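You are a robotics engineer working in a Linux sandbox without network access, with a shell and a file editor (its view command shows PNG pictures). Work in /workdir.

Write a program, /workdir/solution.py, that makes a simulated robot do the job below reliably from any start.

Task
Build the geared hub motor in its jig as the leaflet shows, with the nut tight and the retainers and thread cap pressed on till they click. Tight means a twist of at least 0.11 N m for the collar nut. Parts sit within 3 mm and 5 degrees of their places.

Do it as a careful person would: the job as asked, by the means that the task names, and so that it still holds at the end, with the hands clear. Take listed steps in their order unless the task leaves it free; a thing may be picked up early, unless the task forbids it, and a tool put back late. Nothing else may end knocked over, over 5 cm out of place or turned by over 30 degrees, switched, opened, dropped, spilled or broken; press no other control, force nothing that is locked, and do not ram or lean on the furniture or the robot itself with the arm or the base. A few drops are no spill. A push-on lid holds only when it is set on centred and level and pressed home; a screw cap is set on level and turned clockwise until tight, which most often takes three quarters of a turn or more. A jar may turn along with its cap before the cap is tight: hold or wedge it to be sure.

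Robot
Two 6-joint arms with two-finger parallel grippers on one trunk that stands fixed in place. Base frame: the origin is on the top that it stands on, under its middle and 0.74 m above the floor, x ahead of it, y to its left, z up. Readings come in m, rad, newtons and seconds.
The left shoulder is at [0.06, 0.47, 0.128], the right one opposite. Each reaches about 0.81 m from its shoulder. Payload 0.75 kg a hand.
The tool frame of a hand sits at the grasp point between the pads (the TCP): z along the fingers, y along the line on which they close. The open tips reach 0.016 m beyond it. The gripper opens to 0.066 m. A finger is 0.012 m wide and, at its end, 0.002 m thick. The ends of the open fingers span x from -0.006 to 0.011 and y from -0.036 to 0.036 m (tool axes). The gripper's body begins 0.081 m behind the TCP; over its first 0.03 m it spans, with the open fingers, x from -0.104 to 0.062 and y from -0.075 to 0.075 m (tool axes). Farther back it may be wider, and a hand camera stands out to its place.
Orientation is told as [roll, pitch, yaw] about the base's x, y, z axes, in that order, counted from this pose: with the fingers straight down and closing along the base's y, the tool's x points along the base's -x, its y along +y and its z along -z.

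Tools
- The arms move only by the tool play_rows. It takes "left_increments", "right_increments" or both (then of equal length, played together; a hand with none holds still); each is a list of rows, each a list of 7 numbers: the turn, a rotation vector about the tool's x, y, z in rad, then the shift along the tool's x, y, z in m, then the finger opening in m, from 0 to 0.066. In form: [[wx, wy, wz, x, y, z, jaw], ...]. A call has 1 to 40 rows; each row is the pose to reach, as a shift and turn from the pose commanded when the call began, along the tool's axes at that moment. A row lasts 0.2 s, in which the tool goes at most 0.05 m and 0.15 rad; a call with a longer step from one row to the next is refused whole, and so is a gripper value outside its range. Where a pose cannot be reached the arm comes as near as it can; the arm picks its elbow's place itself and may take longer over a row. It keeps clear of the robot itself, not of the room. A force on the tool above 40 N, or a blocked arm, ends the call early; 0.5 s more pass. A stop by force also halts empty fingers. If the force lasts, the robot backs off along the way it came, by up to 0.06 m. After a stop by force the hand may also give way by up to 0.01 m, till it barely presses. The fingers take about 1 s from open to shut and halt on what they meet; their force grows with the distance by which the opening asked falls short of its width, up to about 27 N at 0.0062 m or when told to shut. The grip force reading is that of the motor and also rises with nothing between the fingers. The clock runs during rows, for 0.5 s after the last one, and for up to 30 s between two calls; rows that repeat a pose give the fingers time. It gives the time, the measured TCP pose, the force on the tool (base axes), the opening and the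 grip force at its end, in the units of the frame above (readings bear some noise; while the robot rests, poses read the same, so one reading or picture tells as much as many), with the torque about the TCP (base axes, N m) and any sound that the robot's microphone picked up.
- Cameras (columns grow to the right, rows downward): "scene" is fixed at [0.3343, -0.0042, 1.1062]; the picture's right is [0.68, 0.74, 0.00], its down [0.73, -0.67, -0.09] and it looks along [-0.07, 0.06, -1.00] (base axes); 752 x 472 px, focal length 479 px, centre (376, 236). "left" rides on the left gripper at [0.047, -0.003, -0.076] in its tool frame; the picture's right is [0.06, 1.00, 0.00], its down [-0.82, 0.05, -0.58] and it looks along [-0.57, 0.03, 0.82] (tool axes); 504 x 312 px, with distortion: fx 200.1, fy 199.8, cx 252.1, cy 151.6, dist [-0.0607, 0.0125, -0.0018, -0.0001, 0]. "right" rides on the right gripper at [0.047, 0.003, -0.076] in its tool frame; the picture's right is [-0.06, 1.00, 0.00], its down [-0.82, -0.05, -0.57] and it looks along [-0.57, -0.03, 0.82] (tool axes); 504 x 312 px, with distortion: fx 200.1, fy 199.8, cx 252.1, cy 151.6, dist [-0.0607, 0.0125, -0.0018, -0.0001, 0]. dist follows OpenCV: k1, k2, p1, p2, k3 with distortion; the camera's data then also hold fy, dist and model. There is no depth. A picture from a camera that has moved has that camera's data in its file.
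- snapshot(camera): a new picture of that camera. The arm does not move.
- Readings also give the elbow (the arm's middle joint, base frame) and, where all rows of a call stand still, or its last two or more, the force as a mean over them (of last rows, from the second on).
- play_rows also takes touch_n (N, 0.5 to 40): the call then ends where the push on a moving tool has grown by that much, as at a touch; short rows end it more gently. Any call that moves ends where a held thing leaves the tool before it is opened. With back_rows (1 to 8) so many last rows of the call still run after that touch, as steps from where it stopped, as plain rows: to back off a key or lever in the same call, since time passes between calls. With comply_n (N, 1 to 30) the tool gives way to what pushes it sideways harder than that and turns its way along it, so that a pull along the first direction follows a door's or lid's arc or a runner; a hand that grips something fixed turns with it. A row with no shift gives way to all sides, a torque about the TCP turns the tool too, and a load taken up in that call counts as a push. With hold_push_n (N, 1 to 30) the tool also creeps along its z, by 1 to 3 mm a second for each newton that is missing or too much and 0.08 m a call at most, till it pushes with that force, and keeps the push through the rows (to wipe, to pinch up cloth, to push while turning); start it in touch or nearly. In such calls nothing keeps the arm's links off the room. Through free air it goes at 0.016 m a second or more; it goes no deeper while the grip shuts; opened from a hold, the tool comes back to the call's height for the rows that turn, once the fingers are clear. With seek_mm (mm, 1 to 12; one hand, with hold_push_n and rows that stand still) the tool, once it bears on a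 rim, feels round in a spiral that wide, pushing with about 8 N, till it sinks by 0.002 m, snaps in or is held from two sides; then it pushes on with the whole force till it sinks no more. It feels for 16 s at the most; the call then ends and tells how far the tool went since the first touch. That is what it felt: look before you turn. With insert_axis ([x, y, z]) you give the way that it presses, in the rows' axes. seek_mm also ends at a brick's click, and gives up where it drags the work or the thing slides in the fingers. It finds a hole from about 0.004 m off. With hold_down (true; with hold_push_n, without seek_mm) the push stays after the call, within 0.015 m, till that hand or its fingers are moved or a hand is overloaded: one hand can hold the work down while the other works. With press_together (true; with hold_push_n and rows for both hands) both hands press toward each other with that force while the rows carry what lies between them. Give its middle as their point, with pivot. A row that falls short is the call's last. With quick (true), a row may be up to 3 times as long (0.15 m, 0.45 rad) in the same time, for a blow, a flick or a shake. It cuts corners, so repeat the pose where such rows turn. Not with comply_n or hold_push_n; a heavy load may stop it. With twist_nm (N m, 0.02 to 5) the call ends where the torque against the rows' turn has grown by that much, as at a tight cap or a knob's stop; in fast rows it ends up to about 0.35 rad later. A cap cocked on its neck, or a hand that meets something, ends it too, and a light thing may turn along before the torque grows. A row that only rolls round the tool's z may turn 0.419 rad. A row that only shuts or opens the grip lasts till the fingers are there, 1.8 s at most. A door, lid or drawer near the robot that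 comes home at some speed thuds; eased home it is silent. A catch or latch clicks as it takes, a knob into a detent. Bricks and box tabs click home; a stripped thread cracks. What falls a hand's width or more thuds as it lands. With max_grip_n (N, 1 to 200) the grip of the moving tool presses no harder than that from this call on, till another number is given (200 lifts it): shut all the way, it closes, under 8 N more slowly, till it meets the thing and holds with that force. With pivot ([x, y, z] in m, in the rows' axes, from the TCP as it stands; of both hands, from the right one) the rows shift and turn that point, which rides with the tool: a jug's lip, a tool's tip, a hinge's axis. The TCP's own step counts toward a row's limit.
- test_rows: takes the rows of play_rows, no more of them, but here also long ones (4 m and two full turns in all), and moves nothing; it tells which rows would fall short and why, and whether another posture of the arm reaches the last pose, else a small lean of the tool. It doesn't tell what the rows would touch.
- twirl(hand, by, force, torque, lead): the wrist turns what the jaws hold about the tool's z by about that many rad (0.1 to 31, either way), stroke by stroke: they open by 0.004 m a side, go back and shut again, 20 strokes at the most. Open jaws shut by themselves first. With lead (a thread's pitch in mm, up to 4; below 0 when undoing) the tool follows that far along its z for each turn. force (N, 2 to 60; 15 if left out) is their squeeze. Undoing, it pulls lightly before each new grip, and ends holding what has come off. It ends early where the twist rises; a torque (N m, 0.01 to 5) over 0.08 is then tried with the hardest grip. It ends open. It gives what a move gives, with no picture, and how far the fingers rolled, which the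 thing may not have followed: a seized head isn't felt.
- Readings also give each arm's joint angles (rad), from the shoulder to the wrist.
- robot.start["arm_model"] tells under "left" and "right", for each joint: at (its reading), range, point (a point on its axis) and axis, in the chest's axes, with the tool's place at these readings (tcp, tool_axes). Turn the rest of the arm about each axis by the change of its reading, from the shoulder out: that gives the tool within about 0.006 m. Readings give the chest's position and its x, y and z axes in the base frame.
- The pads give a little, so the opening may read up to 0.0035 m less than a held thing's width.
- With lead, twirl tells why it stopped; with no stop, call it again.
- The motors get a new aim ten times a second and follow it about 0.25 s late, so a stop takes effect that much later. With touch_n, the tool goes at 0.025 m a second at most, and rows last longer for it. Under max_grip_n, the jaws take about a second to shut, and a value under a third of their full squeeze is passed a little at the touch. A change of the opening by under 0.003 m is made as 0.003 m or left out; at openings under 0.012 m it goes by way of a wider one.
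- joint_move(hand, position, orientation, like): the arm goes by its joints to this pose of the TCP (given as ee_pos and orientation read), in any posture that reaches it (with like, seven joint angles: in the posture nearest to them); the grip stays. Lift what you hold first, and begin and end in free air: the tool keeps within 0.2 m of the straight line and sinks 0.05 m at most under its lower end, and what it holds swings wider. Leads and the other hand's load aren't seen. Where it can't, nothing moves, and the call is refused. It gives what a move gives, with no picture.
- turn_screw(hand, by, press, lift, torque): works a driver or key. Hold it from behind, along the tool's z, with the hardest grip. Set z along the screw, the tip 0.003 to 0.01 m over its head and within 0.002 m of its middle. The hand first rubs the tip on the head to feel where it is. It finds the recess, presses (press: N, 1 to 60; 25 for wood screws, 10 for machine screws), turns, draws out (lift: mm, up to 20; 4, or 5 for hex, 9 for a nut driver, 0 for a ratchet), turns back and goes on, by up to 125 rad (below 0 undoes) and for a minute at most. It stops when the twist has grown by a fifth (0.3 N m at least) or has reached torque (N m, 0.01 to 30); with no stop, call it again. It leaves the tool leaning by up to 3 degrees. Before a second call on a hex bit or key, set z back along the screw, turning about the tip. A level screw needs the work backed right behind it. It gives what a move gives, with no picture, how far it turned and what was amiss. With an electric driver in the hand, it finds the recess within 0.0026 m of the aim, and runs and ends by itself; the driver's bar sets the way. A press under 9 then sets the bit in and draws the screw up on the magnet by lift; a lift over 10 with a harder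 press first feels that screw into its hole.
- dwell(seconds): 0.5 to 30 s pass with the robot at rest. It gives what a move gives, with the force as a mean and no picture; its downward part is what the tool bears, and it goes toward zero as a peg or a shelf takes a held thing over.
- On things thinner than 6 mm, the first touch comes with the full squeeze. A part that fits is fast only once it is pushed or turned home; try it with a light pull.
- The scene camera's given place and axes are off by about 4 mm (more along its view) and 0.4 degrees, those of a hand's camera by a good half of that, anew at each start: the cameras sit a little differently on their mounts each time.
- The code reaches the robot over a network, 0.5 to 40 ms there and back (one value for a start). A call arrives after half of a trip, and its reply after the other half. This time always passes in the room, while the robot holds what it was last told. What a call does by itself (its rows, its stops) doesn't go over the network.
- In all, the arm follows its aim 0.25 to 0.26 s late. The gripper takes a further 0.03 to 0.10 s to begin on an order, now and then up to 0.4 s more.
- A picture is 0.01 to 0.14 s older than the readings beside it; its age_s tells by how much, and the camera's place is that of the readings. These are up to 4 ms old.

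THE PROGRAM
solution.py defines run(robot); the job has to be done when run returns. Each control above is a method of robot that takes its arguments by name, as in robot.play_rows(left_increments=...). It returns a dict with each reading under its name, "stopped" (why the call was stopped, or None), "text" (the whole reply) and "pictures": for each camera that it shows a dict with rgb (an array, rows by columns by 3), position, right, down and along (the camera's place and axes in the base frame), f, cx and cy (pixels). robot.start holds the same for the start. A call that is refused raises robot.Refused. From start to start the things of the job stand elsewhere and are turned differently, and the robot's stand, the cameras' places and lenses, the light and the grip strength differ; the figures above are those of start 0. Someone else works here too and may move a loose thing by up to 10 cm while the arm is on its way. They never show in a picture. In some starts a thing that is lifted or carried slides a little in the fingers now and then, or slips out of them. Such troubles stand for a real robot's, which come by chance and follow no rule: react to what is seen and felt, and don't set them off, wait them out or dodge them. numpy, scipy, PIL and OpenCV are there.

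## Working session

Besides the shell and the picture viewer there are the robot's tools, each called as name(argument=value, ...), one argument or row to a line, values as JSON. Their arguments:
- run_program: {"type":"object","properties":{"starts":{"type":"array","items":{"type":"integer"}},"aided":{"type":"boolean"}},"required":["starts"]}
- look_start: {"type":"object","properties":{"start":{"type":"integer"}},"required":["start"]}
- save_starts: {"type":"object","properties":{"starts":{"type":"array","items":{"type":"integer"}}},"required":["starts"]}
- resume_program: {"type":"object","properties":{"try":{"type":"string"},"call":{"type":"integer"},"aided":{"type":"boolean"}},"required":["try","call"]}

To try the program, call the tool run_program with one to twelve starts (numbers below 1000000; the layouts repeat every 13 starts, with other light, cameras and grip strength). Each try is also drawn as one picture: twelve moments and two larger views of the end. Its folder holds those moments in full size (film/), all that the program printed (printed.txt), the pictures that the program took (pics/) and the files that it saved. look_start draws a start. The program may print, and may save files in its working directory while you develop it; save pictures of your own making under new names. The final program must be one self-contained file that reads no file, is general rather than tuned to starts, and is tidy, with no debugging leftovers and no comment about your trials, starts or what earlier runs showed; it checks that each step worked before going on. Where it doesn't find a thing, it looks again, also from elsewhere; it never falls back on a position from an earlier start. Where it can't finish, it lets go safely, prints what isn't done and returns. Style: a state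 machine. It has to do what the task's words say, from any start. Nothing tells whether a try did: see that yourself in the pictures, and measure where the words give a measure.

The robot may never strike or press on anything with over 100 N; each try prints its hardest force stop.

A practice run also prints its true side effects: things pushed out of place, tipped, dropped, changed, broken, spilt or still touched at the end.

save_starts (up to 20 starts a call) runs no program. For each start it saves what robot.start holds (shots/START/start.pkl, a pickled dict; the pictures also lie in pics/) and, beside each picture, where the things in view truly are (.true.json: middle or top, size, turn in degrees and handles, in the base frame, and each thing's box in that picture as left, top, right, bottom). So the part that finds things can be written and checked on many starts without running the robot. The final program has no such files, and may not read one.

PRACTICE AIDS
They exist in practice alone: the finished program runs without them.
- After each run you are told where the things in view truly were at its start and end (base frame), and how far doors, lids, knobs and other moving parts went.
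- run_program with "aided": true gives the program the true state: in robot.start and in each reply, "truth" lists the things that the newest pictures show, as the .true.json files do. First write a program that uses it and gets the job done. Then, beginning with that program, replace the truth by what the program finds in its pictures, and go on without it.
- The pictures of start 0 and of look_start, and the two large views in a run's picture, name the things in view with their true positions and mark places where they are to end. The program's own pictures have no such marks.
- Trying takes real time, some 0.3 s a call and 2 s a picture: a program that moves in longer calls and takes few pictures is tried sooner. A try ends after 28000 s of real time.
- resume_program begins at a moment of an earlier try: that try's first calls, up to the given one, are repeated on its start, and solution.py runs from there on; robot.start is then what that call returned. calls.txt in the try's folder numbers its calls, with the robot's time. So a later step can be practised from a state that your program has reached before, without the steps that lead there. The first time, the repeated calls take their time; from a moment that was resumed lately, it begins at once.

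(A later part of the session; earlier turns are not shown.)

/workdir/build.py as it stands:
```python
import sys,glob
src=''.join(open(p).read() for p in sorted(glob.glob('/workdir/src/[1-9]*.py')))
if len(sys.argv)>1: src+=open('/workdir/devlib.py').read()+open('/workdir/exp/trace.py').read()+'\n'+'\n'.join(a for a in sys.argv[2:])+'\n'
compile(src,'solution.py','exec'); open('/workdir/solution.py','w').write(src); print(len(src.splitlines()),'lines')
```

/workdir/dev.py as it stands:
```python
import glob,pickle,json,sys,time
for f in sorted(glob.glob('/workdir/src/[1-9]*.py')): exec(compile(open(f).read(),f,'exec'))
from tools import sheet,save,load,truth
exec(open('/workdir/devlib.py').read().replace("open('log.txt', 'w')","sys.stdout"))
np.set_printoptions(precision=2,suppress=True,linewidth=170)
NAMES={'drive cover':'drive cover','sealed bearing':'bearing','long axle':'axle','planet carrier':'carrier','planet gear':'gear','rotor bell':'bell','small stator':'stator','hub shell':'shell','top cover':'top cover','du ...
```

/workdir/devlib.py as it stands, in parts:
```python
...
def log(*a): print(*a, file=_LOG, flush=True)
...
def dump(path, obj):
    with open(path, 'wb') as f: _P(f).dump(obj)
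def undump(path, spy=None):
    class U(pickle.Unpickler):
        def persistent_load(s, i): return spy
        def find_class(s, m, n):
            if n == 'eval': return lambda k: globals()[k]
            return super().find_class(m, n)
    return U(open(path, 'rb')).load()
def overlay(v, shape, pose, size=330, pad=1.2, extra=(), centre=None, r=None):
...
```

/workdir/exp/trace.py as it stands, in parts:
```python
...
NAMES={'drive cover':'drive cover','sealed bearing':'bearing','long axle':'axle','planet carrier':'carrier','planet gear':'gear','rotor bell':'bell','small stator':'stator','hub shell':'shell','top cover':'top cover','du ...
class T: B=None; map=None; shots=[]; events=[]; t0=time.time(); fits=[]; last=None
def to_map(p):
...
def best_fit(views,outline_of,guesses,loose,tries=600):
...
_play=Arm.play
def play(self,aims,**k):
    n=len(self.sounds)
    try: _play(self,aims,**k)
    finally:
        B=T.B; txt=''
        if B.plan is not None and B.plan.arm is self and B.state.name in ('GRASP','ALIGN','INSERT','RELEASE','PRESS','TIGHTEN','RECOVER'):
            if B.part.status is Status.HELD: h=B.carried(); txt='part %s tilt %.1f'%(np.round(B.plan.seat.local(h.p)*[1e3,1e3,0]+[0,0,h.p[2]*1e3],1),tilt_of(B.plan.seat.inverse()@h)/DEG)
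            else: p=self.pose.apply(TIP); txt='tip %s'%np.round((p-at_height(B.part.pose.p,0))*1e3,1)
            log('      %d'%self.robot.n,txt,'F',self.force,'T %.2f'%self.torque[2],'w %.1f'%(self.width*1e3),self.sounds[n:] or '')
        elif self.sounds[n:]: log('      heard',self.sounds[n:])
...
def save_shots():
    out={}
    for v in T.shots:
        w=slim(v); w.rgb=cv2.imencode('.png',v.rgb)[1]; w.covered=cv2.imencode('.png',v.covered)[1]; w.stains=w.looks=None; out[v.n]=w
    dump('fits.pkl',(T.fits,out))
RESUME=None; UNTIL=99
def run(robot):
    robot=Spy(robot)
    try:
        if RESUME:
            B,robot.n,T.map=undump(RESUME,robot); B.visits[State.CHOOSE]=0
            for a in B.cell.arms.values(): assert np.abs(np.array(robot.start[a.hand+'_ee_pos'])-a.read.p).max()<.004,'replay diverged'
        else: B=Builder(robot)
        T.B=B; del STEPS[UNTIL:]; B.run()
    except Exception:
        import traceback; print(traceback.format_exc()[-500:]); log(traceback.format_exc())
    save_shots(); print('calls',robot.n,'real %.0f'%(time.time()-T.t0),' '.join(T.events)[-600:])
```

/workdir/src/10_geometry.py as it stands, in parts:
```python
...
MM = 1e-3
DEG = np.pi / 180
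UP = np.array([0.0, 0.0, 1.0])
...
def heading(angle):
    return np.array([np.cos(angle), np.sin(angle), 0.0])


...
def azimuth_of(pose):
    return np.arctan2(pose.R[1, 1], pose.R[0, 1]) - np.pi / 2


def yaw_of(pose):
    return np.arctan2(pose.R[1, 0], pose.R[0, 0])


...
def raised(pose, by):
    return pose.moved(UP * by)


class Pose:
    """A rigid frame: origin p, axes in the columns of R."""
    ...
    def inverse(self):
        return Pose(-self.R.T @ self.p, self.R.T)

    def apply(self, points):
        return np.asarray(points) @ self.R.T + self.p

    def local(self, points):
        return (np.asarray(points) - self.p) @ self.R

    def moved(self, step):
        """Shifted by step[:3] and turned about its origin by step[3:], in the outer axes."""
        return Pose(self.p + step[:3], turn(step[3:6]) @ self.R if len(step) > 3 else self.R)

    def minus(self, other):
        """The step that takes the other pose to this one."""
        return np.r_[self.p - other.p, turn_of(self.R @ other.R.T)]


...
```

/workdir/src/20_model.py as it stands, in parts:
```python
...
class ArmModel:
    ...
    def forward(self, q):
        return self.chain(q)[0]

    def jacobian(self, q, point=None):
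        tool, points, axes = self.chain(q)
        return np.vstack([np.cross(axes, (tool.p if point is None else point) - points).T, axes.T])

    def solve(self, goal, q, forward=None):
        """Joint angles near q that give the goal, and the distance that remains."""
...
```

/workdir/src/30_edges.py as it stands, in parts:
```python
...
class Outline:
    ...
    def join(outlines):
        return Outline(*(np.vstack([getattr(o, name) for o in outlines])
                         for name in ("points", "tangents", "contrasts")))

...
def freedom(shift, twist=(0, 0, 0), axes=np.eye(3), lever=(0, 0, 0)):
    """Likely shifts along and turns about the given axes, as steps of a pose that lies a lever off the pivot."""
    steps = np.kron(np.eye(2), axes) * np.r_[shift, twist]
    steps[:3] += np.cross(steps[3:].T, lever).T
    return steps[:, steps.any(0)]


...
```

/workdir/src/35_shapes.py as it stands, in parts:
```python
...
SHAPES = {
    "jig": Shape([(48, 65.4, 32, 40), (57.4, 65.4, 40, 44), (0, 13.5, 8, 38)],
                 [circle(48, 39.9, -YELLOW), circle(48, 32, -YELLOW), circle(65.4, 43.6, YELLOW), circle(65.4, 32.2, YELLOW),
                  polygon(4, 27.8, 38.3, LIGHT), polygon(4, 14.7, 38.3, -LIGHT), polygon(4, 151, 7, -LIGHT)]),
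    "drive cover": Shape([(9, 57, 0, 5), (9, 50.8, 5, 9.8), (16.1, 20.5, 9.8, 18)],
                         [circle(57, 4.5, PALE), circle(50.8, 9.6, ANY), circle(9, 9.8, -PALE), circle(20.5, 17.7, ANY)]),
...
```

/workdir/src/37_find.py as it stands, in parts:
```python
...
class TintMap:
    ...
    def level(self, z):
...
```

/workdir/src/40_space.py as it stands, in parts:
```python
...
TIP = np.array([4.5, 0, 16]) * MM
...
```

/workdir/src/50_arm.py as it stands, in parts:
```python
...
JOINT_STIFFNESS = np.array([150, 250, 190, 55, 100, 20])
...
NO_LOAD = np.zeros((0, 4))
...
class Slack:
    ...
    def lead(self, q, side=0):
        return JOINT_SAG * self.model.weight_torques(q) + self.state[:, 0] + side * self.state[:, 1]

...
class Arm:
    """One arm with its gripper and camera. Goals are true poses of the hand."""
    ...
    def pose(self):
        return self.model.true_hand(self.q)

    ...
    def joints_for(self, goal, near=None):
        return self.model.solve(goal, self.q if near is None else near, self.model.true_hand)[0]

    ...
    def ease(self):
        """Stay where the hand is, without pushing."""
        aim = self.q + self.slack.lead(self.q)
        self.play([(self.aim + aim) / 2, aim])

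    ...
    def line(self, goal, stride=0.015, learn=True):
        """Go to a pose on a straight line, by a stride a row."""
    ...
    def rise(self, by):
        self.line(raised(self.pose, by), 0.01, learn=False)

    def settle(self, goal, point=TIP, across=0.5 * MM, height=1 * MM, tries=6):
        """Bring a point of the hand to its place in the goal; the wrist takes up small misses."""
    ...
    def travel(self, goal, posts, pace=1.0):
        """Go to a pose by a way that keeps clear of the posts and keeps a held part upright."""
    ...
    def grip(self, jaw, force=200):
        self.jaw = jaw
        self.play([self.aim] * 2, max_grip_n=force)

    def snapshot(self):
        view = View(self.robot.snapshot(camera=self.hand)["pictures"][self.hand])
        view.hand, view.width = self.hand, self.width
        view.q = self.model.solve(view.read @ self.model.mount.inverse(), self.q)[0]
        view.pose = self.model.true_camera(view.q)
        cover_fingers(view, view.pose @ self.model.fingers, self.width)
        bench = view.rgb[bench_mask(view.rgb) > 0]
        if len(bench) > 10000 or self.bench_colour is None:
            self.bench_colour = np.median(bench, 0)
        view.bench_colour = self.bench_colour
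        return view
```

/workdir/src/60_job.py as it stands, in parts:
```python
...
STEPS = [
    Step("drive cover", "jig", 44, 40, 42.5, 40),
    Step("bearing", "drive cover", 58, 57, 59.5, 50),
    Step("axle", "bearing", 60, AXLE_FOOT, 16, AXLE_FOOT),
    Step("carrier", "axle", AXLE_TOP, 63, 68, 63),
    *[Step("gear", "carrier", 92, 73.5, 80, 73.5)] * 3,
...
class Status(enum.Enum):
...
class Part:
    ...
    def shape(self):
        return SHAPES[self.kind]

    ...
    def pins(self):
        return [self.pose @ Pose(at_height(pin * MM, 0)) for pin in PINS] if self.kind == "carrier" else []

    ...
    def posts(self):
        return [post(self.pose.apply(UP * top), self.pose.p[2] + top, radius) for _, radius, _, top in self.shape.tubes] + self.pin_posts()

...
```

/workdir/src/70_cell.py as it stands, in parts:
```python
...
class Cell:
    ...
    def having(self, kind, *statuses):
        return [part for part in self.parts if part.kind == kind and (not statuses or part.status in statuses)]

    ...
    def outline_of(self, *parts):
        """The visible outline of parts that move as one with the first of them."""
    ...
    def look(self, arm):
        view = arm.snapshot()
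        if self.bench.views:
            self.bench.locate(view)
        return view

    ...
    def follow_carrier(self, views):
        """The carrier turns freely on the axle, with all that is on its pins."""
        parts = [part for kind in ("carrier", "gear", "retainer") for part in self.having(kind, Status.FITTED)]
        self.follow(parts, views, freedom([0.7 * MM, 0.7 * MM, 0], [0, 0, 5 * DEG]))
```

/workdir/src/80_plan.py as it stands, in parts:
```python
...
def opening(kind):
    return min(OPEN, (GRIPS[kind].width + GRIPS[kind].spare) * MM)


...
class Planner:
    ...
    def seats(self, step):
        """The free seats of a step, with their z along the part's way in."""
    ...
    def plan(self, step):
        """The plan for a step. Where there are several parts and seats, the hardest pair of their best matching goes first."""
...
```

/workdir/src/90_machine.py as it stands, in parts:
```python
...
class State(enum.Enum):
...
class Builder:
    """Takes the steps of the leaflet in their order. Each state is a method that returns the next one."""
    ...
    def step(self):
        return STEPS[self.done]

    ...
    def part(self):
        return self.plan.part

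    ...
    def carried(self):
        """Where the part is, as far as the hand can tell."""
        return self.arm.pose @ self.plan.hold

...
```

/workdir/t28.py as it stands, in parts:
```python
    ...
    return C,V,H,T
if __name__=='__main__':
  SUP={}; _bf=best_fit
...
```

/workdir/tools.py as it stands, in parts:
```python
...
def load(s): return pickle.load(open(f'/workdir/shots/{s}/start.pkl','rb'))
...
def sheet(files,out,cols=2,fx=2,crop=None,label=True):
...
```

```bash
cd /workdir && cat > tf.py <<'EOF'
# python tf.py RUN filter... : tiles of fits (filter: step=8 state=CHECK kind=retainer pad=3 max=12)
from dev import *
run=sys.argv[1]; opt=dict(a.split('=') for a in sys.argv[2:])
def loadfits(run):
    F,V=undump('runs/%s/fits.pkl'%run)
    for v in V.values(): v.rgb=cv2.imdecode(v.rgb,1); v.covered=cv2.imdecode(v.covered,0); v.blurred=None
    return F,V
if __name__=='__main__':
    F,V=loadfits(run); ims=[]
    for f in F:
        if all(str(f[k]) in opt[k].split(',') for k in ('step','state','kind') if k in opt) and int(opt.get('from',0))<=f['views'][0]<=int(opt.get('to',1e9)):
            for n in f['views']:
                im=overlay(V[n],SHAPES[f['kind']],f['pose'],int(opt.get('size',300)),float(opt.get('pad',1.5)))
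                cv2.putText(im,'%d %s %s s%.2f'%(n,f['state'][:5],f['kind'],f['support']),(3,14),0,.45,(0,255,0),1); ims.append(im)
    print(len(ims)); sheet(ims[:int(opt.get('max',16))],'v/tf.png',int(opt.get('cols',4)),1)
EOF
python tf.py 044_start0 step=7,8 kind=retainer state=CHECK,ALIGN pad=5
```

```text
14
```

View /workdir/v/tf.png

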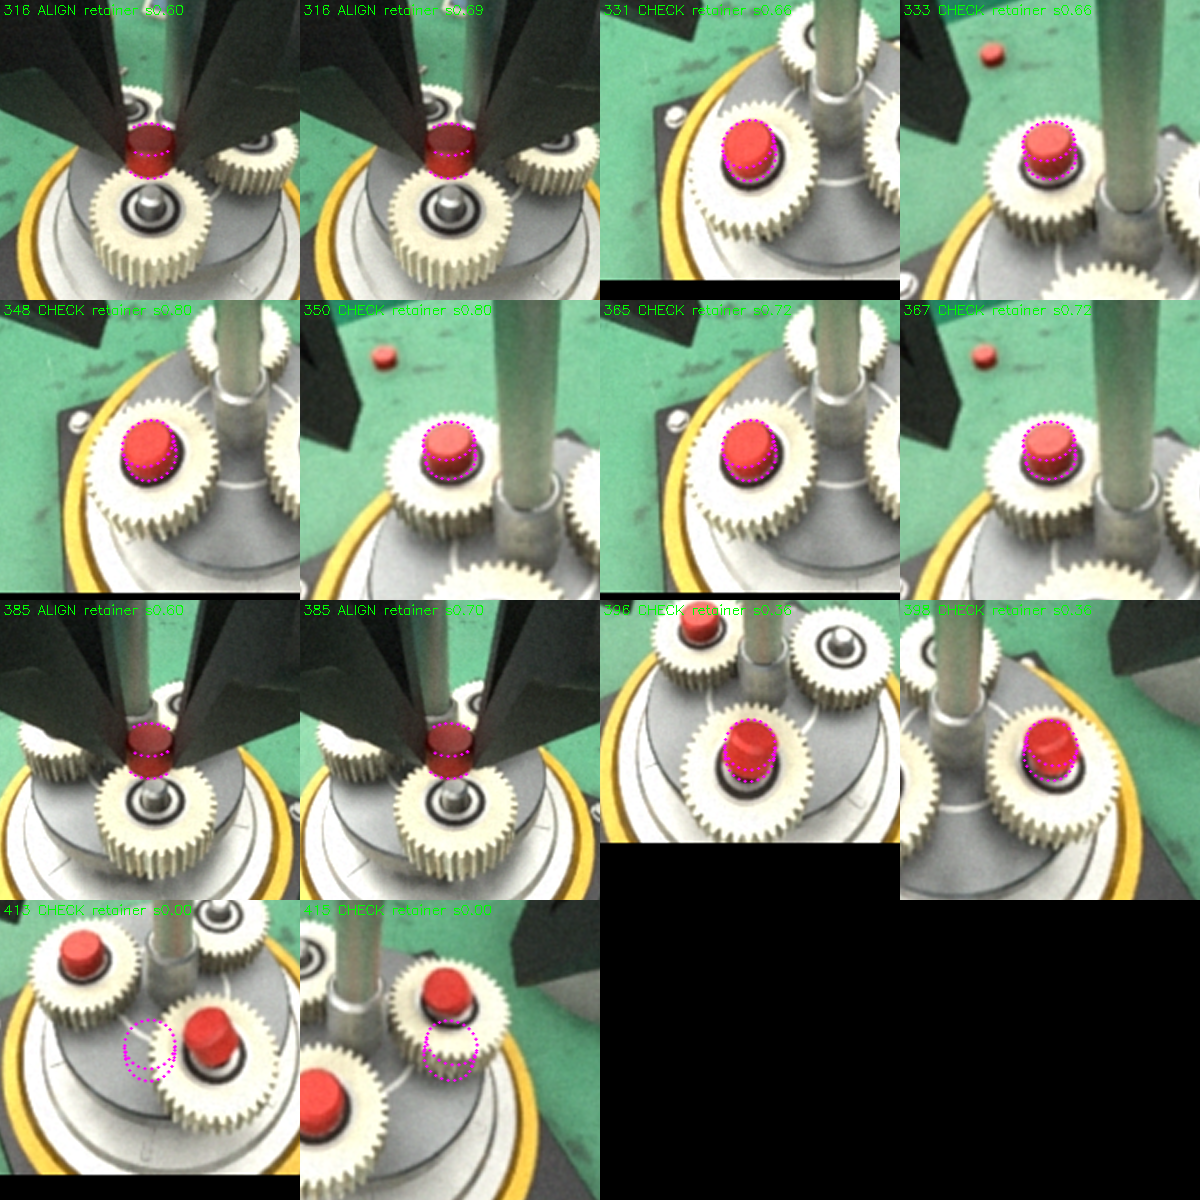

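```bash
cd /workdir && cat > t31.py <<'EOF'
import sys; sys.argv=['x','044_start0']
from tf import *
F,V=loadfits('044_start0')
B,n,mp=undump('runs/044_start0/ck08.pkl'); c=B.cell
car=c.having('carrier')[0]; print('carrier',car.pose.p*1e3,yaw_of(car.pose)/DEG,[p.p*1e3 for p in car.pins()])
for g in c.having('gear'): print('gear',g.pose.p*1e3)
g=min(c.having('gear'),key=lambda g:np.linalg.norm(g.pose.p[:2]-[.149,.061]))
for ns in ([365],[367],[365,367],[385],[396],[398]):
    f=best_fit([V[n] for n in ns],c.outline_of(g),[g.pose],freedom([2*MM,2*MM,0])); print(ns,f.pose.p*1e3,f.support,f.count)
for f in F:
    if f['step']==8 and f['state'] in('ALIGN',): print(f['pose'].p*1e3, f['hand'].local(f['pose'].p)*1e3, azimuth_of(f['hand'])/DEG)
EOF
python t31.py
```

```text
carrier [168.46  39.3   63.02] -106.9470326956822 [array([159.71,  10.61,  62.41]), array([197.68,  46.08,  62.99]), array([147.98,  61.22,  63.65])]
gear [197.8  45.9  73.1]
gear [148.01  61.23  74.12]
gear [159.88  10.43  73.33]
[365] [148.36  60.98  74.12] 0.5001515965402862 144
[367] [148.05  61.14  74.12] 0.5 144
[365, 367] [148.11  61.13  74.12] 0.4648617438328119 288
[385] [147.47  60.85  74.12] 0.46157234368754996 139
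[396] [146.02  59.39  74.12] 0.3623575824768946 144
[398] [146.56  59.18  74.12] 0.37577437962033616 144
[149.51  61.06 102.18] [ 5.82 -0.01 20.29] -62.32759310817232
[149.92  60.34 101.42] [ 5.3  -0.01 21.29] -62.32759310817232
```

```bash
cd /workdir && for s in 4 9 0; do echo == $s; awk '/^ALIGN 1 /{p=1} p{print; n++} n>27{exit}' runs/044_start$s/log.txt | grep -v "look " | cut -c1-150; done
```

```text
== 4
ALIGN 1 bearing call 101 t 249 real 282
    fit bearing s0.74 n124 at [209.8 -10.3  70.4] d [0.1 0.1 0. ] [ 0.4 -0.2 -0. ] tilt 0.7 ERR [-0.1 -0.1  0.4] tilt 1
    fit bearing s0.74 n124 at [209.8 -10.3  70.3] d [ 0.1  0.2 -0.1] [ 0.6 -0.2 -0. ] tilt 0.8 ERR [-0.1 -0.   0.3] tilt 1
      103 part [-0.4  0.5 62.9] tilt 0.1 F [-1.4 -4.  -0.5] T 0.01 w 30.8 
      104 part [-0.5  0.1 63. ] tilt 0.2 F [-0.6 -3.  -1.6] T -0.01 w 30.8 
      105 part [-0.6 -0.4 62.9] tilt 0.2 F [-1.2 -4.  -1. ] T 0.00 w 30.8 
      106 part [-0.4 -0.3 63.1] tilt 0.2 F [-1.1 -4.2 -0.8] T -0.01 w 30.8 
      107 part [-0.4 -0.3 63.1] tilt 0.2 F [-1.3 -4.7 -1.2] T -0.02 w 30.8 
      108 part [-0.4  0.5 63. ] tilt 0.0 F [-0.8 -1.2 -0.7] T -0.02 w 30.8 
      109 part [ 0.3  0.3 63.2] tilt 0.1 F [-0.3 -0.1  0. ] T 0.01 w 30.8 
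INSERT 1 bearing call 109 t 255 real 289
      110 part [ 1.3  0.8 57.2] tilt 0.1 F [-1.  -0.1  6.6] T -0.02 w 30.8 
      111 part [ 1.   0.8 56.9] tilt 0.1 F [1.7 4.4 5. ] T -0.03 w 30.8 
RELEASE 1 bearing call 111 t 257 real 293
      112 part [ 1.   0.7 56.9] tilt 0.1 F [-1.5 -3.1  1.3] T -0.01 w 30.8 
      113 tip [ 0.1 -0.5 58. ] F [-0.7 -3.1 -0.2] T 0.01 w 45.8 
      114 tip [ 0.1 -0.8 66.4] F [-0.6 -0.1 -2. ] T -0.03 w 45.8 
CHECK 1 bearing call 114 t 260 real 297
    fit bearing s0.62 n288 at [210.2 -10.3  52.7] d [-0.4 -0.4  2.7] [ 2.5 -1.4 -0. ] tilt 2.9 ERR [-0.7 -0.2 -0.3] tilt 11
PRESS 1 bearing call 118 t 0 real 304
      119 tip [ 0.5 -0.5 78.4] F [-2.8 -4.7 -0.6] T 0.02 w 19.4 
      121 tip [ 0.3  0.2 70.5] F [0.3 0.9 1.7] T 0.01 w 19.4 
      122 tip [ 0.1 -0.2 66.4] F [-0.6  1.4  1. ] T 0.02 w 19.4 
      123 tip [ 0.1 -0.3 63.7] F [1.5 2.9 8.9] T -0.07 w 19.4 
== 9
ALIGN 1 bearing call 108 t 265 real 296
    fit bearing s0.75 n126 at [176.6 -60.7  69.6] d [ 0.  -0.1  0.1] [-0.6 -0.1 -0. ] tilt 0.4 ERR [0.6 0.2 0.6] tilt 1
    fit bearing s0.76 n125 at [176.6 -60.6  69.8] d [ 0.  -0.   0.3] [-0.5 -0.2 -0. ] tilt 0.4 ERR [0.6 0.2 0.8] tilt 1
      110 part [ 0.4  0.3 61. ] tilt 0.3 F [-0.5  1.   0.8] T 0.02 w 30.8 
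      111 part [-0.3 -0.6 60.2] tilt 0.4 F [0.3 0.1 0.3] T -0.01 w 30.8 
      112 part [ 0.5  1.1 59.8] tilt 0.4 F [-1.   1.  -1.6] T 0.04 w 30.8 
      113 part [ 0.  -0.3 64.7] tilt 0.3 F [-0.6  5.  -1.7] T 0.03 w 30.8 
      114 part [-0.6 -0.7 62.9] tilt 0.3 F [ 0.8 -1.6  1.6] T -0.02 w 30.8 
      115 part [ 0.4  1.2 63.5] tilt 0.4 F [1.4 1.5 1.3] T 0.00 w 30.8 
      116 part [-0.  -0.7 64.6] tilt 0.2 F [-0.6  1.3  0. ] T 0.02 w 30.8 
INSERT 1 bearing call 116 t 271 real 303
      117 part [-0.2 -1.  56.7] tilt 0.2 F [ 0.6 -0.4  5.6] T -0.03 w 30.8 
      118 part [-0.1 -1.  55.9] tilt 0.2 F [ 1.5 -1.7  6.9] T -0.01 w 30.8 
RELEASE 1 bearing call 118 t 273 real 307
      119 part [-0.6 -2.1 58.4] tilt 0.5 F [-1.3  5.5 -0.8] T -0.04 w 30.8 
      120 tip [-0.3 -0.7 60.6] F [-1.2  0.6  1.3] T 0.00 w 45.8 
      121 tip [-0.9  1.  70.1] F [-0.4 -0.3 -1.9] T -0.01 w 45.8 
CHECK 1 bearing call 121 t 276 real 311
    fit bearing s0.65 n288 at [176.2 -58.9  52.4] d [0.3 0.5 2.4] [-3.4 -0.6 -0. ] tilt 3.4 ERR [ 0.2  0.2 -0.6] tilt 11
PRESS 1 bearing call 125 t 0 real 318
      126 tip [-1.2  0.1 77.3] F [-1.8  6.2 -0.6] T -0.01 w 19.2 
      128 tip [-0.   1.5 69.6] F [ 0.3 -1.1  1.9] T 0.00 w 19.2 
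      129 tip [-0.   0.9 66.3] F [-0.1  0.3  1.1] T -0.03 w 19.2 
      130 tip [ 0.3  0.2 63.8] F [ 0.3 -4.5  4.1] T -0.04 w 19.2 
== 0
ALIGN 1 bearing call 105 t 258 real 298
    fit bearing s0.74 n124 at [167.8  40.7  70.5] d [ 0.  -0.   0.1] [-0.  -0.1  0. ] tilt 0.3 ERR [0.  0.2 0.5] tilt 0
    fit bearing s0.74 n124 at [167.8  40.6  70.6] d [ 0.  -0.1  0.2] [-0.2 -0.1  0. ] tilt 0.3 ERR [-0.   0.1  0.6] tilt 0
      107 part [-0.6 -0.1 59.5] tilt 0.3 F [-1.4 -2.2 -0.8] T 0.03 w 30.8 
      108 part [-1.2 -0.1 60.4] tilt 0.4 F [ 1.4  6.3 -0.6] T -0.01 w 30.8 
      109 part [-0.1  0.7 61.5] tilt 0.2 F [-1.  -2.5 -2.1] T 0.00 w 30.8 
      110 part [ 0.3  0.4 62. ] tilt 0.2 F [ 0.2  1.2 -1.5] T -0.01 w 30.8 
INSERT 1 bearing call 110 t 262 real 303
      111 part [ 0.1 -0.6 56.4] tilt 0.1 F [0.6 1.4 8.7] T 0.02 w 31.0 
      112 part [ 0.1 -0.6 56.4] tilt 0.1 F [-1.5 -7.5  4.9] T 0.00 w 31.0 
RELEASE 1 bearing call 112 t 264 real 306
      113 part [ 0.1 -0.6 56.4] tilt 0.1 F [0.9 2.5 3.6] T -0.01 w 30.8 
      114 tip [ 0.3  1.1 58. ] F [1.1 4.1 0.8] T 0.02 w 45.9 
      115 tip [-0.1  2.  74.1] F [ 0.1  0.3 -1.7] T 0.00 w 45.9 
CHECK 1 bearing call 115 t 268 real 311
    fit bearing s0.70 n288 at [167.6  38.9  55.7] d [ 0.1 -1.1 -0.7] [-0.1  0.1 -0. ] tilt 0.1 ERR [-0.1  0.4 -0.3] tilt 0
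PRESS 1 bearing call 119 t 0 real 318
      120 tip [-0.5 -0.4 82.4] F [-0.3 -4.3 -0.5] T -0.01 w 18.5 
      122 tip [-0.6 -0.7 71.8] F [-0.2  0.9  1.6] T 0.06 w 18.5 
      123 tip [-0.3  0.3 69.9] F [-0.2 -2.4  1. ] T -0.03 w 18.5 
      124 tip [-0.2 -0.  65.6] F [-0.2 -1.2  3.1] T -0.02 w 18.5 
      125 tip [-0.2 -0.  65.5] F [0.8 2.2 9.4] T -0.01 w 18.5 
      126 tip [-0.5 -0.2 62.3] F [-0.7  2.5 12.3] T 0.02 w 18.5 
      127 tip [-0.1 -0.4 61.4] F [-1.  -0.7 12.1] T -0.03 w 18.5 
```

```bash
cd /workdir && ls runs/044_start0/pics | wc -l && ls runs/044_start0/pics | sed -n 150,175p | tr '\n' ' '; cat src/40_space.py; sed -n 1,110p src/20_model.py
```

```text
412
316_right.png 321_right.json 321_right.png 334_right.json 334_right.png 336_right.json 336_right.png 340_left.json 340_left.png 345_left.json 345_left.png 347_left.json 347_left.png 350_left.json 350_left.png 365_left.json 365_left.png 367_left.json 367_left.png 370_left.json 370_left.png 383_left.json 383_left.png 385_left.json 385_left.png 388_left.json 

# ---------------------------------------------------------------- free space

TIP = np.array([4.5, 0, 16]) * MM
FINGER_SECTIONS = np.array([[16, 0, 9, 0, 2], [0, -6, 12.5, 1.5, 8.7], [-20, -13.4, 17, 3.6, 17],
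                            [-40, -22, 25, 5, 24], [-52, -25, 27, 6, 26], [-72, -20, 18, 7, 27]])
HAND_BOXES = [(-21, 18, 77, -96, -72), (18, 38, 10, -92, -82), (38, 63, 14, -94, -70), (-38, -21, 40, -94, -84),
              (-108, -84, 25, -125, -92), (-84, -62, 25, -138, -99), (-62, -25, 25, -132, -108)]
ARM_FEET = ((0.06, 0.47), (0.06, -0.47))


def post(centre, top, radius, half=(0, 0), yaw=0.0):
    """An upright obstacle: a rectangle of given half sides, grown by a radius."""
    return [centre[0], centre[1], top, radius, *half, yaw]


# The camera pole, the leaflet behind it, and the arms' feet on their eight-sided plates.
FIXED_POSTS = np.array([post((0, 0), 0.062, 0.05), post((0, 0), 0.11, 0.034), post((-0.012, 0), 0.2, 0.03),
                        post((-0.05, 0), 1.0, 0.045), post((-0.2, 0), 0.2, 0.04, (0.08, 0.2))]
                       + [post(foot, 0.19, 0.085) for foot in ARM_FEET]
                       + [post(foot, 0.022, 0.003, (0.098, 0.039), n * 45 * DEG) for foot in ARM_FEET for n in range(4)])


def box_points(x0, x1, half, z0, z1):
    axes = [np.linspace(a, b, int((b - a) / 8) + 2) for a, b in ((x0, x1), (-half, half))]
    return np.stack(np.meshgrid(*axes, [z0, z1]), -1).reshape(-1, 3)


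def finger_points():
    heights = np.r_[np.arange(16, -20, -4), np.arange(-20, -73, -8)]
    sections = np.array([np.interp(-heights, -FINGER_SECTIONS[:, 0], column) for column in FINGER_SECTIONS.T]).T
    return np.array([[x, y, z] for z, x0, x1, y0, y1 in sections for x in np.linspace(x0, x1, 5) for y in (y0, y1)])


FINGER_POINTS = finger_points() * MM
BODY_POINTS = np.vstack([box_points(*box) for box in HAND_BOXES]) * MM
WRIST_POINTS = np.linspace([0, 0, -0.128], [0, 0, -0.2], 4)


def balls(points, radius):
    return np.c_[points, np.full(len(points), radius)]


@functools.lru_cache(8)
def hand_balls(width):
    """The hand as balls (x, y, z, radius) in its own axes."""
    finger = FINGER_POINTS + [0, width / 2, 0]
    return np.vstack([balls(finger, 0), balls(finger * [1, -1, 1], 0), balls(BODY_POINTS, 3 * MM),
                      balls(WRIST_POINTS, 0.036)])


def load_balls(shape, pose):
    """A held part as balls."""
    points = [[*radius * heading(angle)[:2], z] for _, radius, bottom, top in shape.tubes
              for z in np.linspace(bottom, top, int((top - bottom) / 0.012) + 2)
              for angle in np.linspace(0, 2 * np.pi, int(radius / 0.0015) + 4, endpoint=False)]
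    return balls(pose.apply(points), 0)


def gaps_aside(x, y, posts):
    """For each post and point, the level distance between them."""
    px, py, _, radius, half_x, half_y, yaw = posts.T[..., None]
    along = np.abs((x - px) * np.cos(yaw) + (y - py) * np.sin(yaw)) - half_x
    across = np.abs((y - py) * np.cos(yaw) - (x - px) * np.sin(yaw)) - half_y
    return np.hypot(np.maximum(along, 0), np.maximum(across, 0)) + np.minimum(np.maximum(along, across), 0) - radius


def gaps(cloud, pose, posts):
    """For each ball that rides on a pose, its gap to the bench or the nearest post."""
    x, y, z = pose.apply(cloud[:, :3]).T.astype(np.float32)
    reach = np.hypot(x - x.mean(), y - y.mean()).max() + 0.045
    near = posts[(posts[:, 2] > z.min() - 0.045) & (gaps_aside(x.mean(), y.mean(), posts)[:, 0] < reach)].astype(np.float32)
    aside, above = gaps_aside(x, y, near), z - near[:, 2:3]
    apart = np.where((aside > 0) & (above > 0), np.hypot(aside, above), np.maximum(aside, above))
    return np.minimum(z, apart.min(0, initial=1)) - cloud[:, 3]


def hand_at(point, R, tip=TIP):
    """The hand's pose with given axes and a point of it, by default the middle between its fingertips, at a point."""
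    return Pose(point - R @ tip, R)


# ---------------------------------------------------------------- arm model and self-calibration

CAMERA_ON_HAND = np.array([0.047, 0.0, -0.076])
LINK_MASSES = (0.8, 0.32, 0.4, 0.12, 0.55)
ERROR_SPREAD = np.r_[np.array([0.6, 0.6, 0.6, 3, 3, 4]) * DEG,   # joint offsets
                     np.array([0.08, 0.15, 0.3]) * DEG,          # bending per N m
                     [2 * MM] * 3, [0.3 * DEG] * 2,              # place of the arm's foot
                     [1 * MM] * 2,                               # link lengths
                     [4 * MM] * 3, [0.3 * DEG] * 3]              # camera mount
READING_NOISE = np.r_[[0.2 * MM] * 3, [0.05 * DEG] * 3]
FEATURE_NOISE = 0.6 / 200
MAP_PITCH = 0.8 * MM
BENCH_LOW, BENCH_HIGH = np.array([-0.10, -0.56]), np.array([0.43, 0.56])


class ArmModel:
    """Kinematics of one arm, and the errors that lie between its readings and its true pose."""

    def __init__(self, start, hand):
        model = start["arm_model"][hand]
        chest = np.array(start["chest position"])
        left, _, right = np.linalg.svd(np.array(model["tool_axes"]).T)
        self.home = np.array(model["at"])[JOINTS]
        self.limits = np.array(model["range"])[JOINTS]
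        self.points = np.array(model["point"])[JOINTS] + chest
        self.axes = unit(np.array(model["axis"])[JOINTS])
        self.tool = Pose(np.array(model["tcp"]) + chest, left @ right)
        self.mount = Pose(CAMERA_ON_HAND)
        self.fingers = Pose()
        self.forget()

    def forget(self):
        self.errors = np.zeros(len(ERROR_SPREAD))
        self.certainty = np.diag(ERROR_SPREAD ** -2.0)

    def chain(self, q):
        """Tool pose, joint points and joint axes."""
        frame, points, axes = Pose(), [], []
        for point, axis, angle in zip(self.points, self.axes, q - self.home):
            points.append(frame.apply(point))
            axes.append(frame.R @ axis)
            R = turn(axis * angle)
            frame = frame @ Pose(point - R @ point, R)
        return frame @ self.tool, np.array(points), np.array(axes)

    def forward(self, q):
        return self.chain(q)[0]

    def jacobian(self, q, point=None):
        tool, points, axes = self.chain(q)
        return np.vstack([np.cross(axes, (tool.p if point is None else point) - points).T, axes.T])

    def solve(self, goal, q, forward=None):
        """Joint angles near q that give the goal, and the distance that remains."""
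        q = np.array(q, float)
        for _ in range(50):
            gap = goal.minus((forward or self.forward)(q))
            if np.abs(gap).max() < 2e-6:
                break
            J = self.jacobian(q)
            step = np.linalg.solve(J.T @ J + 1e-6 * np.eye(6), J.T @ gap)
            q += step * min(1.0, 0.3 / np.abs(step).max())
        return q, np.abs(gap).max()

    def rough_joints(self, goal):
        """Joint angles for a true pose of the hand in closed form, and the places of the elbow and the wrist."""
        shoulder, axes = self.points[1], self.axes
        upper, fore = self.points[2] - shoulder, self.points[4] - self.points[2]
        span = goal.apply(self.tool.local(self.points[4])) - shoulder
        bend = np.arccos(np.clip((span @ span - upper @ upper - fore @ fore) / 2 / np.sqrt(upper @ upper * (fore @ fore)), -1, 1))
        turns = np.zeros(6)
        turns[0] = angle_about(axes[0], upper + fore, span)
        before = angle_about(axes[2], upper, fore)
        turns[2] = np.sign(before) * bend - before
        waist, elbow = turn(axes[0] * turns[0]), turn(axes[2] * turns[2])
        turns[1] = angle_about(axes[1], upper + elbow @ fore, span @ waist)
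        lifted = waist @ turn(axes[1] * turns[1])
        wrist = (lifted @ elbow).T @ goal.R @ self.tool.R.T
        before = angle_about(axes[4], axes[3], axes[5])
        turns[4] = np.sign(before) * np.arccos(np.clip(axes[3] @ wrist @ axes[5], -1, 1)) - before
        nod = turn(axes[4] * turns[4])
        turns[3] = angle_about(axes[3], nod @ axes[5], wrist @ axes[5])
        turns[5] = angle_about(axes[5], axes[4], wrist @ axes[4] @ turn(axes[3] * turns[3]) @ nod)
        return wrap(self.home + turns - self.errors[:6]), shoulder + lifted @ upper, shoulder + span

    def weight_torques(self, q):
        """The torque that the arm's own weight puts on each joint."""
        tool, points, axes = self.chain(q)
        centres = np.vstack([(points[1:5] + points[2:6]) / 2, tool.apply([-0.012, 0, -0.09])])
        levers = np.triu(np.ones((6, 5)), -1)[..., None] * (centres - points[:, None]) * np.array(LINK_MASSES)[:, None]
        moments = 9.81 * levers.sum(1)
        return moments[:, 0] * axes[:, 1] - moments[:, 1] * axes[:, 0]

    def true_tool(self, q, errors=None):
        e = self.errors if errors is None else errors
        bent = q + e[:6]
        bent[[1, 2, 4]] += e[6:9] * self.weight_torques(q)[[1, 2, 4]]
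        tool, points, _ = self.chain(bent)
        tool.p += e[14] * unit(points[2] - points[1]) + e[15] * unit(points[4] - points[2])
        tip = turn([e[12], e[13], 0])
        return Pose(points[0] - tip @ points[0] + e[9:12], tip) @ tool

    def true_camera(self, q, errors=None):
        e = self.errors if errors is None else errors
        return self.true_tool(q, e) @ self.mount.moved(e[16:22])

    def true_hand(self, q):
        """True pose of the grasp point between the finger pads."""
```

```bash
cd /workdir && cat > tp.py <<'EOF'
# python tp.py RUN call call ... : sheet of the raw pictures of those calls
import sys,glob,cv2,json,numpy as np
from tools import sheet
run=sys.argv[1]; calls=[int(l.split()[0]) for l in open('runs/%s/calls.txt'%run) if 'snapshot' in l]
pics=sorted(glob.glob('runs/%s/pics/*.png'%run),key=lambda p:int(p.split('/')[-1].split('_')[0])); pics=pics[len(pics)-len(calls):]
ims=[]
for c in map(int,sys.argv[2:]):
    c=min(calls,key=lambda k:abs(k-c)); p=pics[calls.index(c)]; im=cv2.imread(p)[::-1,::-1].copy(); cv2.putText(im,str(c),(3,14),0,.5,(0,255,0),1); ims.append(im); j=json.load(open(p[:-3]+'json')); print(c,p,np.round(j['position'],3),np.round(j['along'],2))
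sheet(ims,'v/tp.png',min(3,len(ims)),1)
EOF
python tp.py 044_start0 335 353 400
```

```text
335 runs/044_start0/pics/370_left.png [0.261 0.067 0.184] [-0.77 -0.26 -0.59]
353 runs/044_start0/pics/388_left.png [0.233 0.113 0.168] [-0.4  -0.81 -0.42]
400 runs/044_start0/pics/437_left.png [0.121 0.128 0.172] [ 0.28 -0.88 -0.39]
```

View /workdir/v/tp.png

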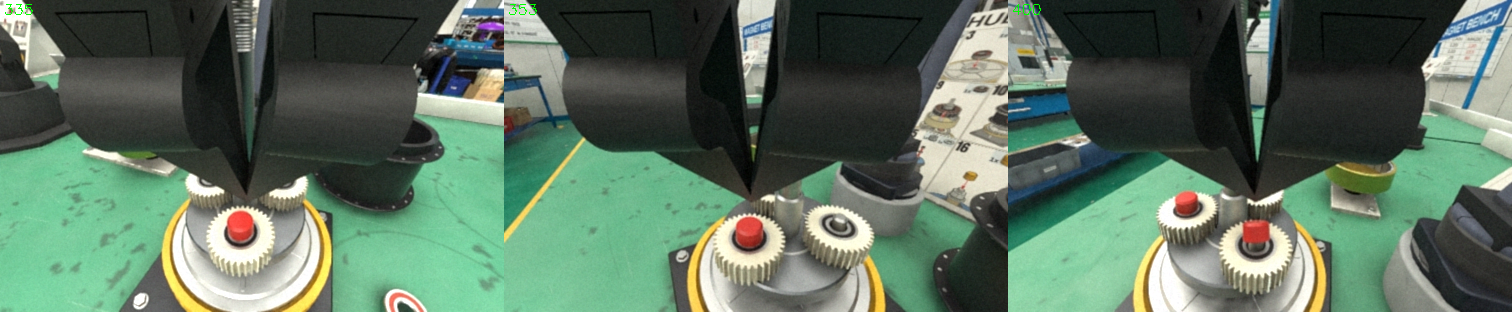

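```bash
cd /workdir
python - <<'EOF'
import re
p='exp/trace.py'; s=open(p).read()
s=s.replace("class T: B=None;","class T: moves=[]; B=None;")
s=s.replace("""    n=len(self.sounds)
    try: _play(self,aims,**k)
    finally:
        B=T.B; txt=''
""","""    n=len(self.sounds); q0,a0=self.q,self.aim
    try: _play(self,aims,**k)
    finally:
        B=T.B; txt=''
        T.moves.append(dict(n=self.robot.n,hand=self.hand,q0=q0,a0=a0,aims=np.array(aims[-12:]),q=self.q,F=self.force,T=self.torque,state=B.state.name,step=B.done,held=len(self.load)>0,slack=self.slack.state.copy(),by=sys._getframe(1).f_code.co_name+'/'+sys._getframe(2).f_code.co_name))
""")
s=s.replace("    dump('fits.pkl',(T.fits,out))","    dump('fits.pkl',(T.fits,out)); dump('moves.pkl',T.moves)")
s=s.replace("RESUME=None; UNTIL=99","RESUME=None; UNTIL=99; EXPERIMENT=None")
s=s.replace("T.B=B; del STEPS[UNTIL:]; B.run()","T.B=B; del STEPS[UNTIL:]; (EXPERIMENT or Builder.run)(B)")
open(p,'w').write(s)
p='build.py'; s=open(p).read()
s=s.replace("'\\n'.join(a for a in sys.argv[2:])","'\\n'.join(open(a).read() if a.endswith('.py') else a for a in sys.argv[2:])")
open(p,'w').write(s)
EOF
cat > exp/e45.py <<'EOF'
def bear(self, goal, point, force=0.0, fix=0.0, sway=0.0):
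    q = self.joints_for(goal)
    J = self.model.jacobian(q, self.model.forward(q).apply(point))
    side = np.sign(np.linalg.solve(J, [0, 0, -1, 0, 0, 0])) * [0, 1, 1, 0, 0, 0]
    aim = q + self.slack.lead(q, side) + fix - J[2] * force / JOINT_STIFFNESS
    if not sway: return self.play([*np.linspace(self.aim, aim, 3)[1:], aim])
    rows=[]
    for n,a in enumerate([.6,1,1,1,1,1,1,.8,.55,.3,0,0]):
        d=np.zeros(6); d[3:5]=np.linalg.solve(J[:2,3:5],a*sway*heading(n*60*DEG)[:2])
        rows.append(self.aim+(aim-self.aim)*min(1,(n+1)/4)+d)
    self.play(rows)
Arm.bear=bear
def held(B,tag):
    arm=B.arm; v=B.cell.look(arm); hand=v.pose@arm.model.fingers; g=hand@B.plan.hold; lever=g.p-hand.apply(TIP-[0,0,.003])
    f=best_fit([v],B.part.shape.outline,[g],freedom([.5*MM,.2*MM,.5*MM],[1*DEG,12*DEG,0],hand.R,lever),2000)
    d=f.pose.minus(g); return v,hand,f,hand.R.T@d[3:]/DEG
def until(B,state):
    while B.state is not state: B.visits[B.state]=2; B.state=getattr(B,B.state.name.lower())()
def EXPERIMENT(B):
    until(B,State.ALIGN); step=B.step; home=B.plan.part.home0; out=[]
    for mode,dx,dy in TRIALS:
        arm=B.arm; plan=B.plan
        v,hand,f,rot=held(B,'before'); B.part.pose=f.pose
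        if step.base=='carrier':
            B.cell.follow_carrier([v]); plan.seat=min(B.planner.seats(step),key=lambda s:np.linalg.norm(s.p-plan.seat.p)).moved([0,0,0]) if 0 else Pose(min(B.planner.seats(step),key=lambda s:np.linalg.norm(s.p-plan.seat.p)).p,plan.seat.R)
        az=azimuth_of(arm.pose); ax=np.c_[heading(az),heading(az+np.pi/2),UP]; off=ax@[dx*MM,dy*MM,0]
        at=lambda z: plan.hand(z).moved(off)
        def where(): return np.round(np.r_[(ax.T@(B.carried().p-plan.seat.p))[:2],B.carried().p[2]]*1e3,1)
        near=at((step.entry+3)*MM); arm.line(near,.004); arm.settle(near,plan.hold.p,across=.6*MM,height=2*MM,tries=2)
        seq=[]; fix=np.zeros(6); stalls=0; B.state=State.INSERT
        for n in range(8):
            z=B.carried().p[2]; level=at(z); J=arm.model.jacobian(arm.q,arm.read.apply(plan.hold.p))
            fix+=0.3*np.linalg.solve(J,np.r_[level.p+level.R@plan.hold.p-B.carried().p,level.minus(arm.pose)[3:]])
            arm.bear(at(z-2.2*MM),plan.hold.p,0,fix,SWAY*(mode=='sway' and z<(step.entry+1.5)*MM))
            seq.append('%s/%.0f'%(where(),arm.force[2]))
            if B.carried().p[2]<DONE*MM: break
        v,hand,f2,rot2=held(B,'after'); B.state=State.ALIGN
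        log('TRIAL',mode,dx,dy,'rot %.0f -> %.0f'%(rot[1],rot2[1]),'s%.2f'%f2.support,'call',v.n,' '.join(seq))
        arm.line(plan.hand((step.entry+12)*MM),.004,learn=False)
        v,hand,f3,rot3=held(B,'up'); log('TRIAL   up rot %.0f s%.2f'%(rot3[1],f3.support))
        if abs(rot3[1]-rot[1])>3 or abs(rot3[1])>5 or f3.support<.4:
            g=home@plan.hold.inverse(); arm.travel(raised(g,.012),B.cell.posts()); arm.line(raised(g,-1*MM),.004,learn=False); arm.grip(opening(B.part.kind)); B.part.status=Status.LOOSE; B.part.pose=home; arm.load=NO_LOAD; arm.rise(.03)
            plan.hold=plan.hold0; B.state=State.REACH; until(B,State.ALIGN)
_g=Builder.grasp
def grasp(self):
    self.part.home0=self.part.pose; self.plan.hold0=self.plan.hold; return _g(self)
Builder.grasp=grasp
EOF
python build.py dev exp/e45.py "RESUME='/workdir/runs/044_start0/ck08.pkl'" "SWAY=2*MM; DONE=87.4; TRIALS=[(m,dx,dy) for dx,dy in [(0,0),(1,0),(-1,0),(2,0),(-2,0),(0,2),(0,-2),(3,0),(-3,0)] for m in ('plain','sway')]"
```

```text
2298 lines
```

resume_program(
  try="044_start0",
  call=367,
  aided=true,
)

```text
start 0: the program ran to its end; ended at 1079 s after 338 calls; force stops 0; side effects: gm clip is still touched; picture: runs/045_start0/film.png
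truly, at the start (base frame, m): drive cover middle [0.31, -0.119, 0.009], turned 90.0 degrees; sealed bearing middle [0.157, -0.111, 0.005], turned 121.0 degrees; long axle middle [0.065, -0.235, 0.101], turned 90.0 degrees; planet carrier middle [0.295, -0.278, 0.019], turned 61.0 degrees; planet gear middle [0.158, -0.186, 0.006], turned 77.0 degrees; planet gear middle [0.198, -0.254, 0.006], turned 71.0 degrees; planet gear middle [0.101, -0.345, 0.006], turned 58.0 degrees; rotor bell middle [0.065, -0.15, 0.034], turned 90.0 degrees; small stator middle [0.3, 0.19, 0.019], turned 85.0 degrees; hub shell middle [0.013, 0.153, 0.046], turned 70.0 degrees; top cover middle [0.309, 0.307, 0.008], turned 93.0 degrees; sealed bearing middle [0.178, 0.17, 0.005], turned 122.0 degrees; dust seal middle [0.206, 0.344, 0.005], turned 107.0 degrees; brass spacer middle [0.208, 0.233, 0.007], turned 60.0 degrees; thick washer middle [0.2, 0.425, 0.016], turned 90.0 degrees; gear retainer middle [0.272, 0.124, 0.005], turned 80.0 degrees
truly, at the end (base frame, m): drive cover middle [0.17, 0.041, 0.049], turned 105.0 degrees; long axle middle [0.17, 0.041, 0.105], turned 89.0 degrees; planet carrier middle [0.169, 0.041, 0.082], turned -76.0 degrees; planet gear middle [0.148, 0.062, 0.079], turned -147.0 degrees; planet gear middle [0.198, 0.048, 0.079], turned -38.0 degrees; planet gear middle [0.161, 0.012, 0.079], turned -152.0 degrees; rotor bell middle [0.065, -0.15, 0.034], turned 90.0 degrees; small stator middle [0.3, 0.19, 0.019], turned 85.0 degrees; hub shell middle [0.013, 0.153, 0.046], turned 70.0 degrees; top cover middle [0.309, 0.307, 0.008], turned 93.0 degrees; sealed bearing middle [0.178, 0.17, 0.005], turned 122.0 degrees; dust seal middle [0.206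, 0.344, 0.005], turned 107.0 degrees; brass spacer middle [0.208, 0.233, 0.007], turned 60.0 degrees; thick washer middle [0.2, 0.425, 0.016], turned 90.0 degrees; gear retainer middle [0.272, 0.124, 0.005], turned 80.0 degrees; gear retainer middle [0.147, 0.06, 0.109], turned 95.0 degrees
calls 705 real 1435
```

```bash
cd /workdir; grep TRIAL runs/045_start0/log.txt | sed 's/  */ /g; s/\[ /[/g' | cut -c7-260
```

```text
plain 0 0 rot 3 -> -2 s0.62 call 390 [-0.5 -0.1 92.4]/2 [-0.7 0. 89.6]/0 [-0.3 -0.4 87.3]/2
up rot 3 s0.70
sway 0 0 rot 3 -> -1 s0.60 call 399 [-0.3 -0.4 90.6]/1 [-0.3 0.6 86.8]/2
up rot 3 s0.70
plain 1 0 rot 3 -> 2 s0.66 call 410 [0.8 -0.6 90.7]/3 [1.2 -0.6 89.8]/6 [0.2 -0. 87.5]/0 [0.8 -0.1 87. ]/5
up rot 5 s0.65
sway 1 0 rot 5 -> 1 s0.61 call 419 [0.5 -0.9 94.8]/2 [0.1 -0.4 92.7]/2 [-0. 0.4 89.3]/1 [1.1 -1.9 87.1]/4
up rot 6 s0.65
plain -1 0 rot 3 -> -1 s0.64 call 449 [-1.1 0.1 92.6]/-0 [-1.4 0.1 91.3]/2 [-0.8 0. 90.6]/3 [-0. -0. 89.2]/2 [-0.2 0.3 87.7]/2 [0. 0.2 87. ]/4
up rot 3 s0.71
sway -1 0 rot 2 -> -2 s0.70 call 460 [-1.1 0.4 94.9]/1 [-1.6 0.6 93.1]/1 [-0.2 0.2 90. ]/1 [-0.6 0.4 86.6]/5
up rot 3 s0.65
plain 2 0 rot 3 -> 3 s0.70 call 475 [2.5 -0.8 92. ]/3 [3.2 -0.6 91.6]/7 [3.1 -0.7 91.5]/7 [3. -0.6 91.5]/7 [3.1 -0.5 91.5]/6 [3.1 -0.5 91.5]/5 [2.8 -0.5 91.4]/6 [2.7 -0.4 91.4]/7
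up rot 5 s0.67
sway 2 0 rot 2 -> 4 s0.65 call 504 [3. -1.6 91.7]/6 [4. -0.8 91.1]/6 [3.6 -0. 90.4]/6 [2.2 0.6 89.4]/6 [1. -0.2 87.2]/4
up rot 7 s0.66
plain -2 0 rot 5 -> -1 s0.65 call 531 [-1.8 0.6 91.7]/2 [-1.2 0.4 90.2]/2 [-1. 0.3 89.7]/4 [-1.1 0.7 87.3]/2
up rot 3 s0.70
sway -2 0 rot 2 -> -0 s0.69 call 539 [-1.7 -0.2 91.4]/2 [-1.6 1.7 87.9]/2 [-0.7 0.6 85.9]/6
up rot 2 s0.70
plain 0 2 rot 2 -> -1 s0.70 call 551 [-0.7 1.5 91.8]/2 [0.2 1.3 90.8]/2 [-0. 0.8 90. ]/4 [-0.2 0.9 87.9]/1 [0.5 0.9 86.9]/6
up rot 5 s0.60
sway 0 2 rot 4 -> -1 s0.71 call 560 [1. 2.1 92.5]/2 [-0.9 1.7 88.6]/1 [-0.2 0.9 86.2]/3
up rot 3 s0.70
plain 0 -2 rot 3 -> 0 s0.70 call 573 [0.2 -2.4 91.7]/4 [0.7 -2.7 91.7]/6 [0.9 -2.8 91.7]/6 [1. -2.8 91.7]/6 [1. -2.9 91.7]/6 [1.1 -3. 91.6]/8 [1.1 -3. 91.6]/7 [1.2 -3. 91.5]/10
up rot 6 s0.65
sway 0 -2 rot 3 -> -1 s0.67 call 604 [0.9 -1. 91.5]/1 [0.6 -1.5 89.2]/2 [1.1 -1.6 86.9]/2
up rot 1 s0.71
plain 3 0 rot 2 -> 2 s0.67 call 618 [4.4 -0.3 93.7]/3 [3.5 -0. 91.7]/3 [3.4 0. 91.7]/5 [3.5 -0. 91.7]/5 [3.6 -0.1 91.6]/6 [3.5 -0.1 91.6]/6 [3.7 0.1 91.4]/4 [3.7 0.3 91.4]/5
up rot 4 s0.67
sway 3 0 rot 5 -> -1 s0.35 call 631 [3.4 0.9 92.9]/1 [4.6 1.2 91.5]/4 [4.6 0.8 91.2]/5 [4.7 0.1 90.7]/6 [3.6 0.2 90.4]/6 [3.5 0.1 89.5]/5 [3.8 -0.2 89. ]/5 [2.5 -0.8 88.1]/4
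up rot 14 s0.56
plain -3 0 rot -23 -> -1 s0.70 call 660 [-2.2 0.1 92.1]/1 [-1.9 -0.1 90.4]/3 [-1.8 -0. 90. ]/4 [-1.6 0.1 89.7]/4 [-1.5 0.5 88.9]/2 [-1.7 1.1 88.2]/2 [-1.7 1.1 86.5]/3
up rot 2 s0.64
sway -3 0 rot 2 -> -4 s0.67 call 687 [-4.6 1.9 91.3]/3 [-0.9 -0. 89.2]/3 [-0.9 1. 86. ]/3
up rot -2 s0.71
```

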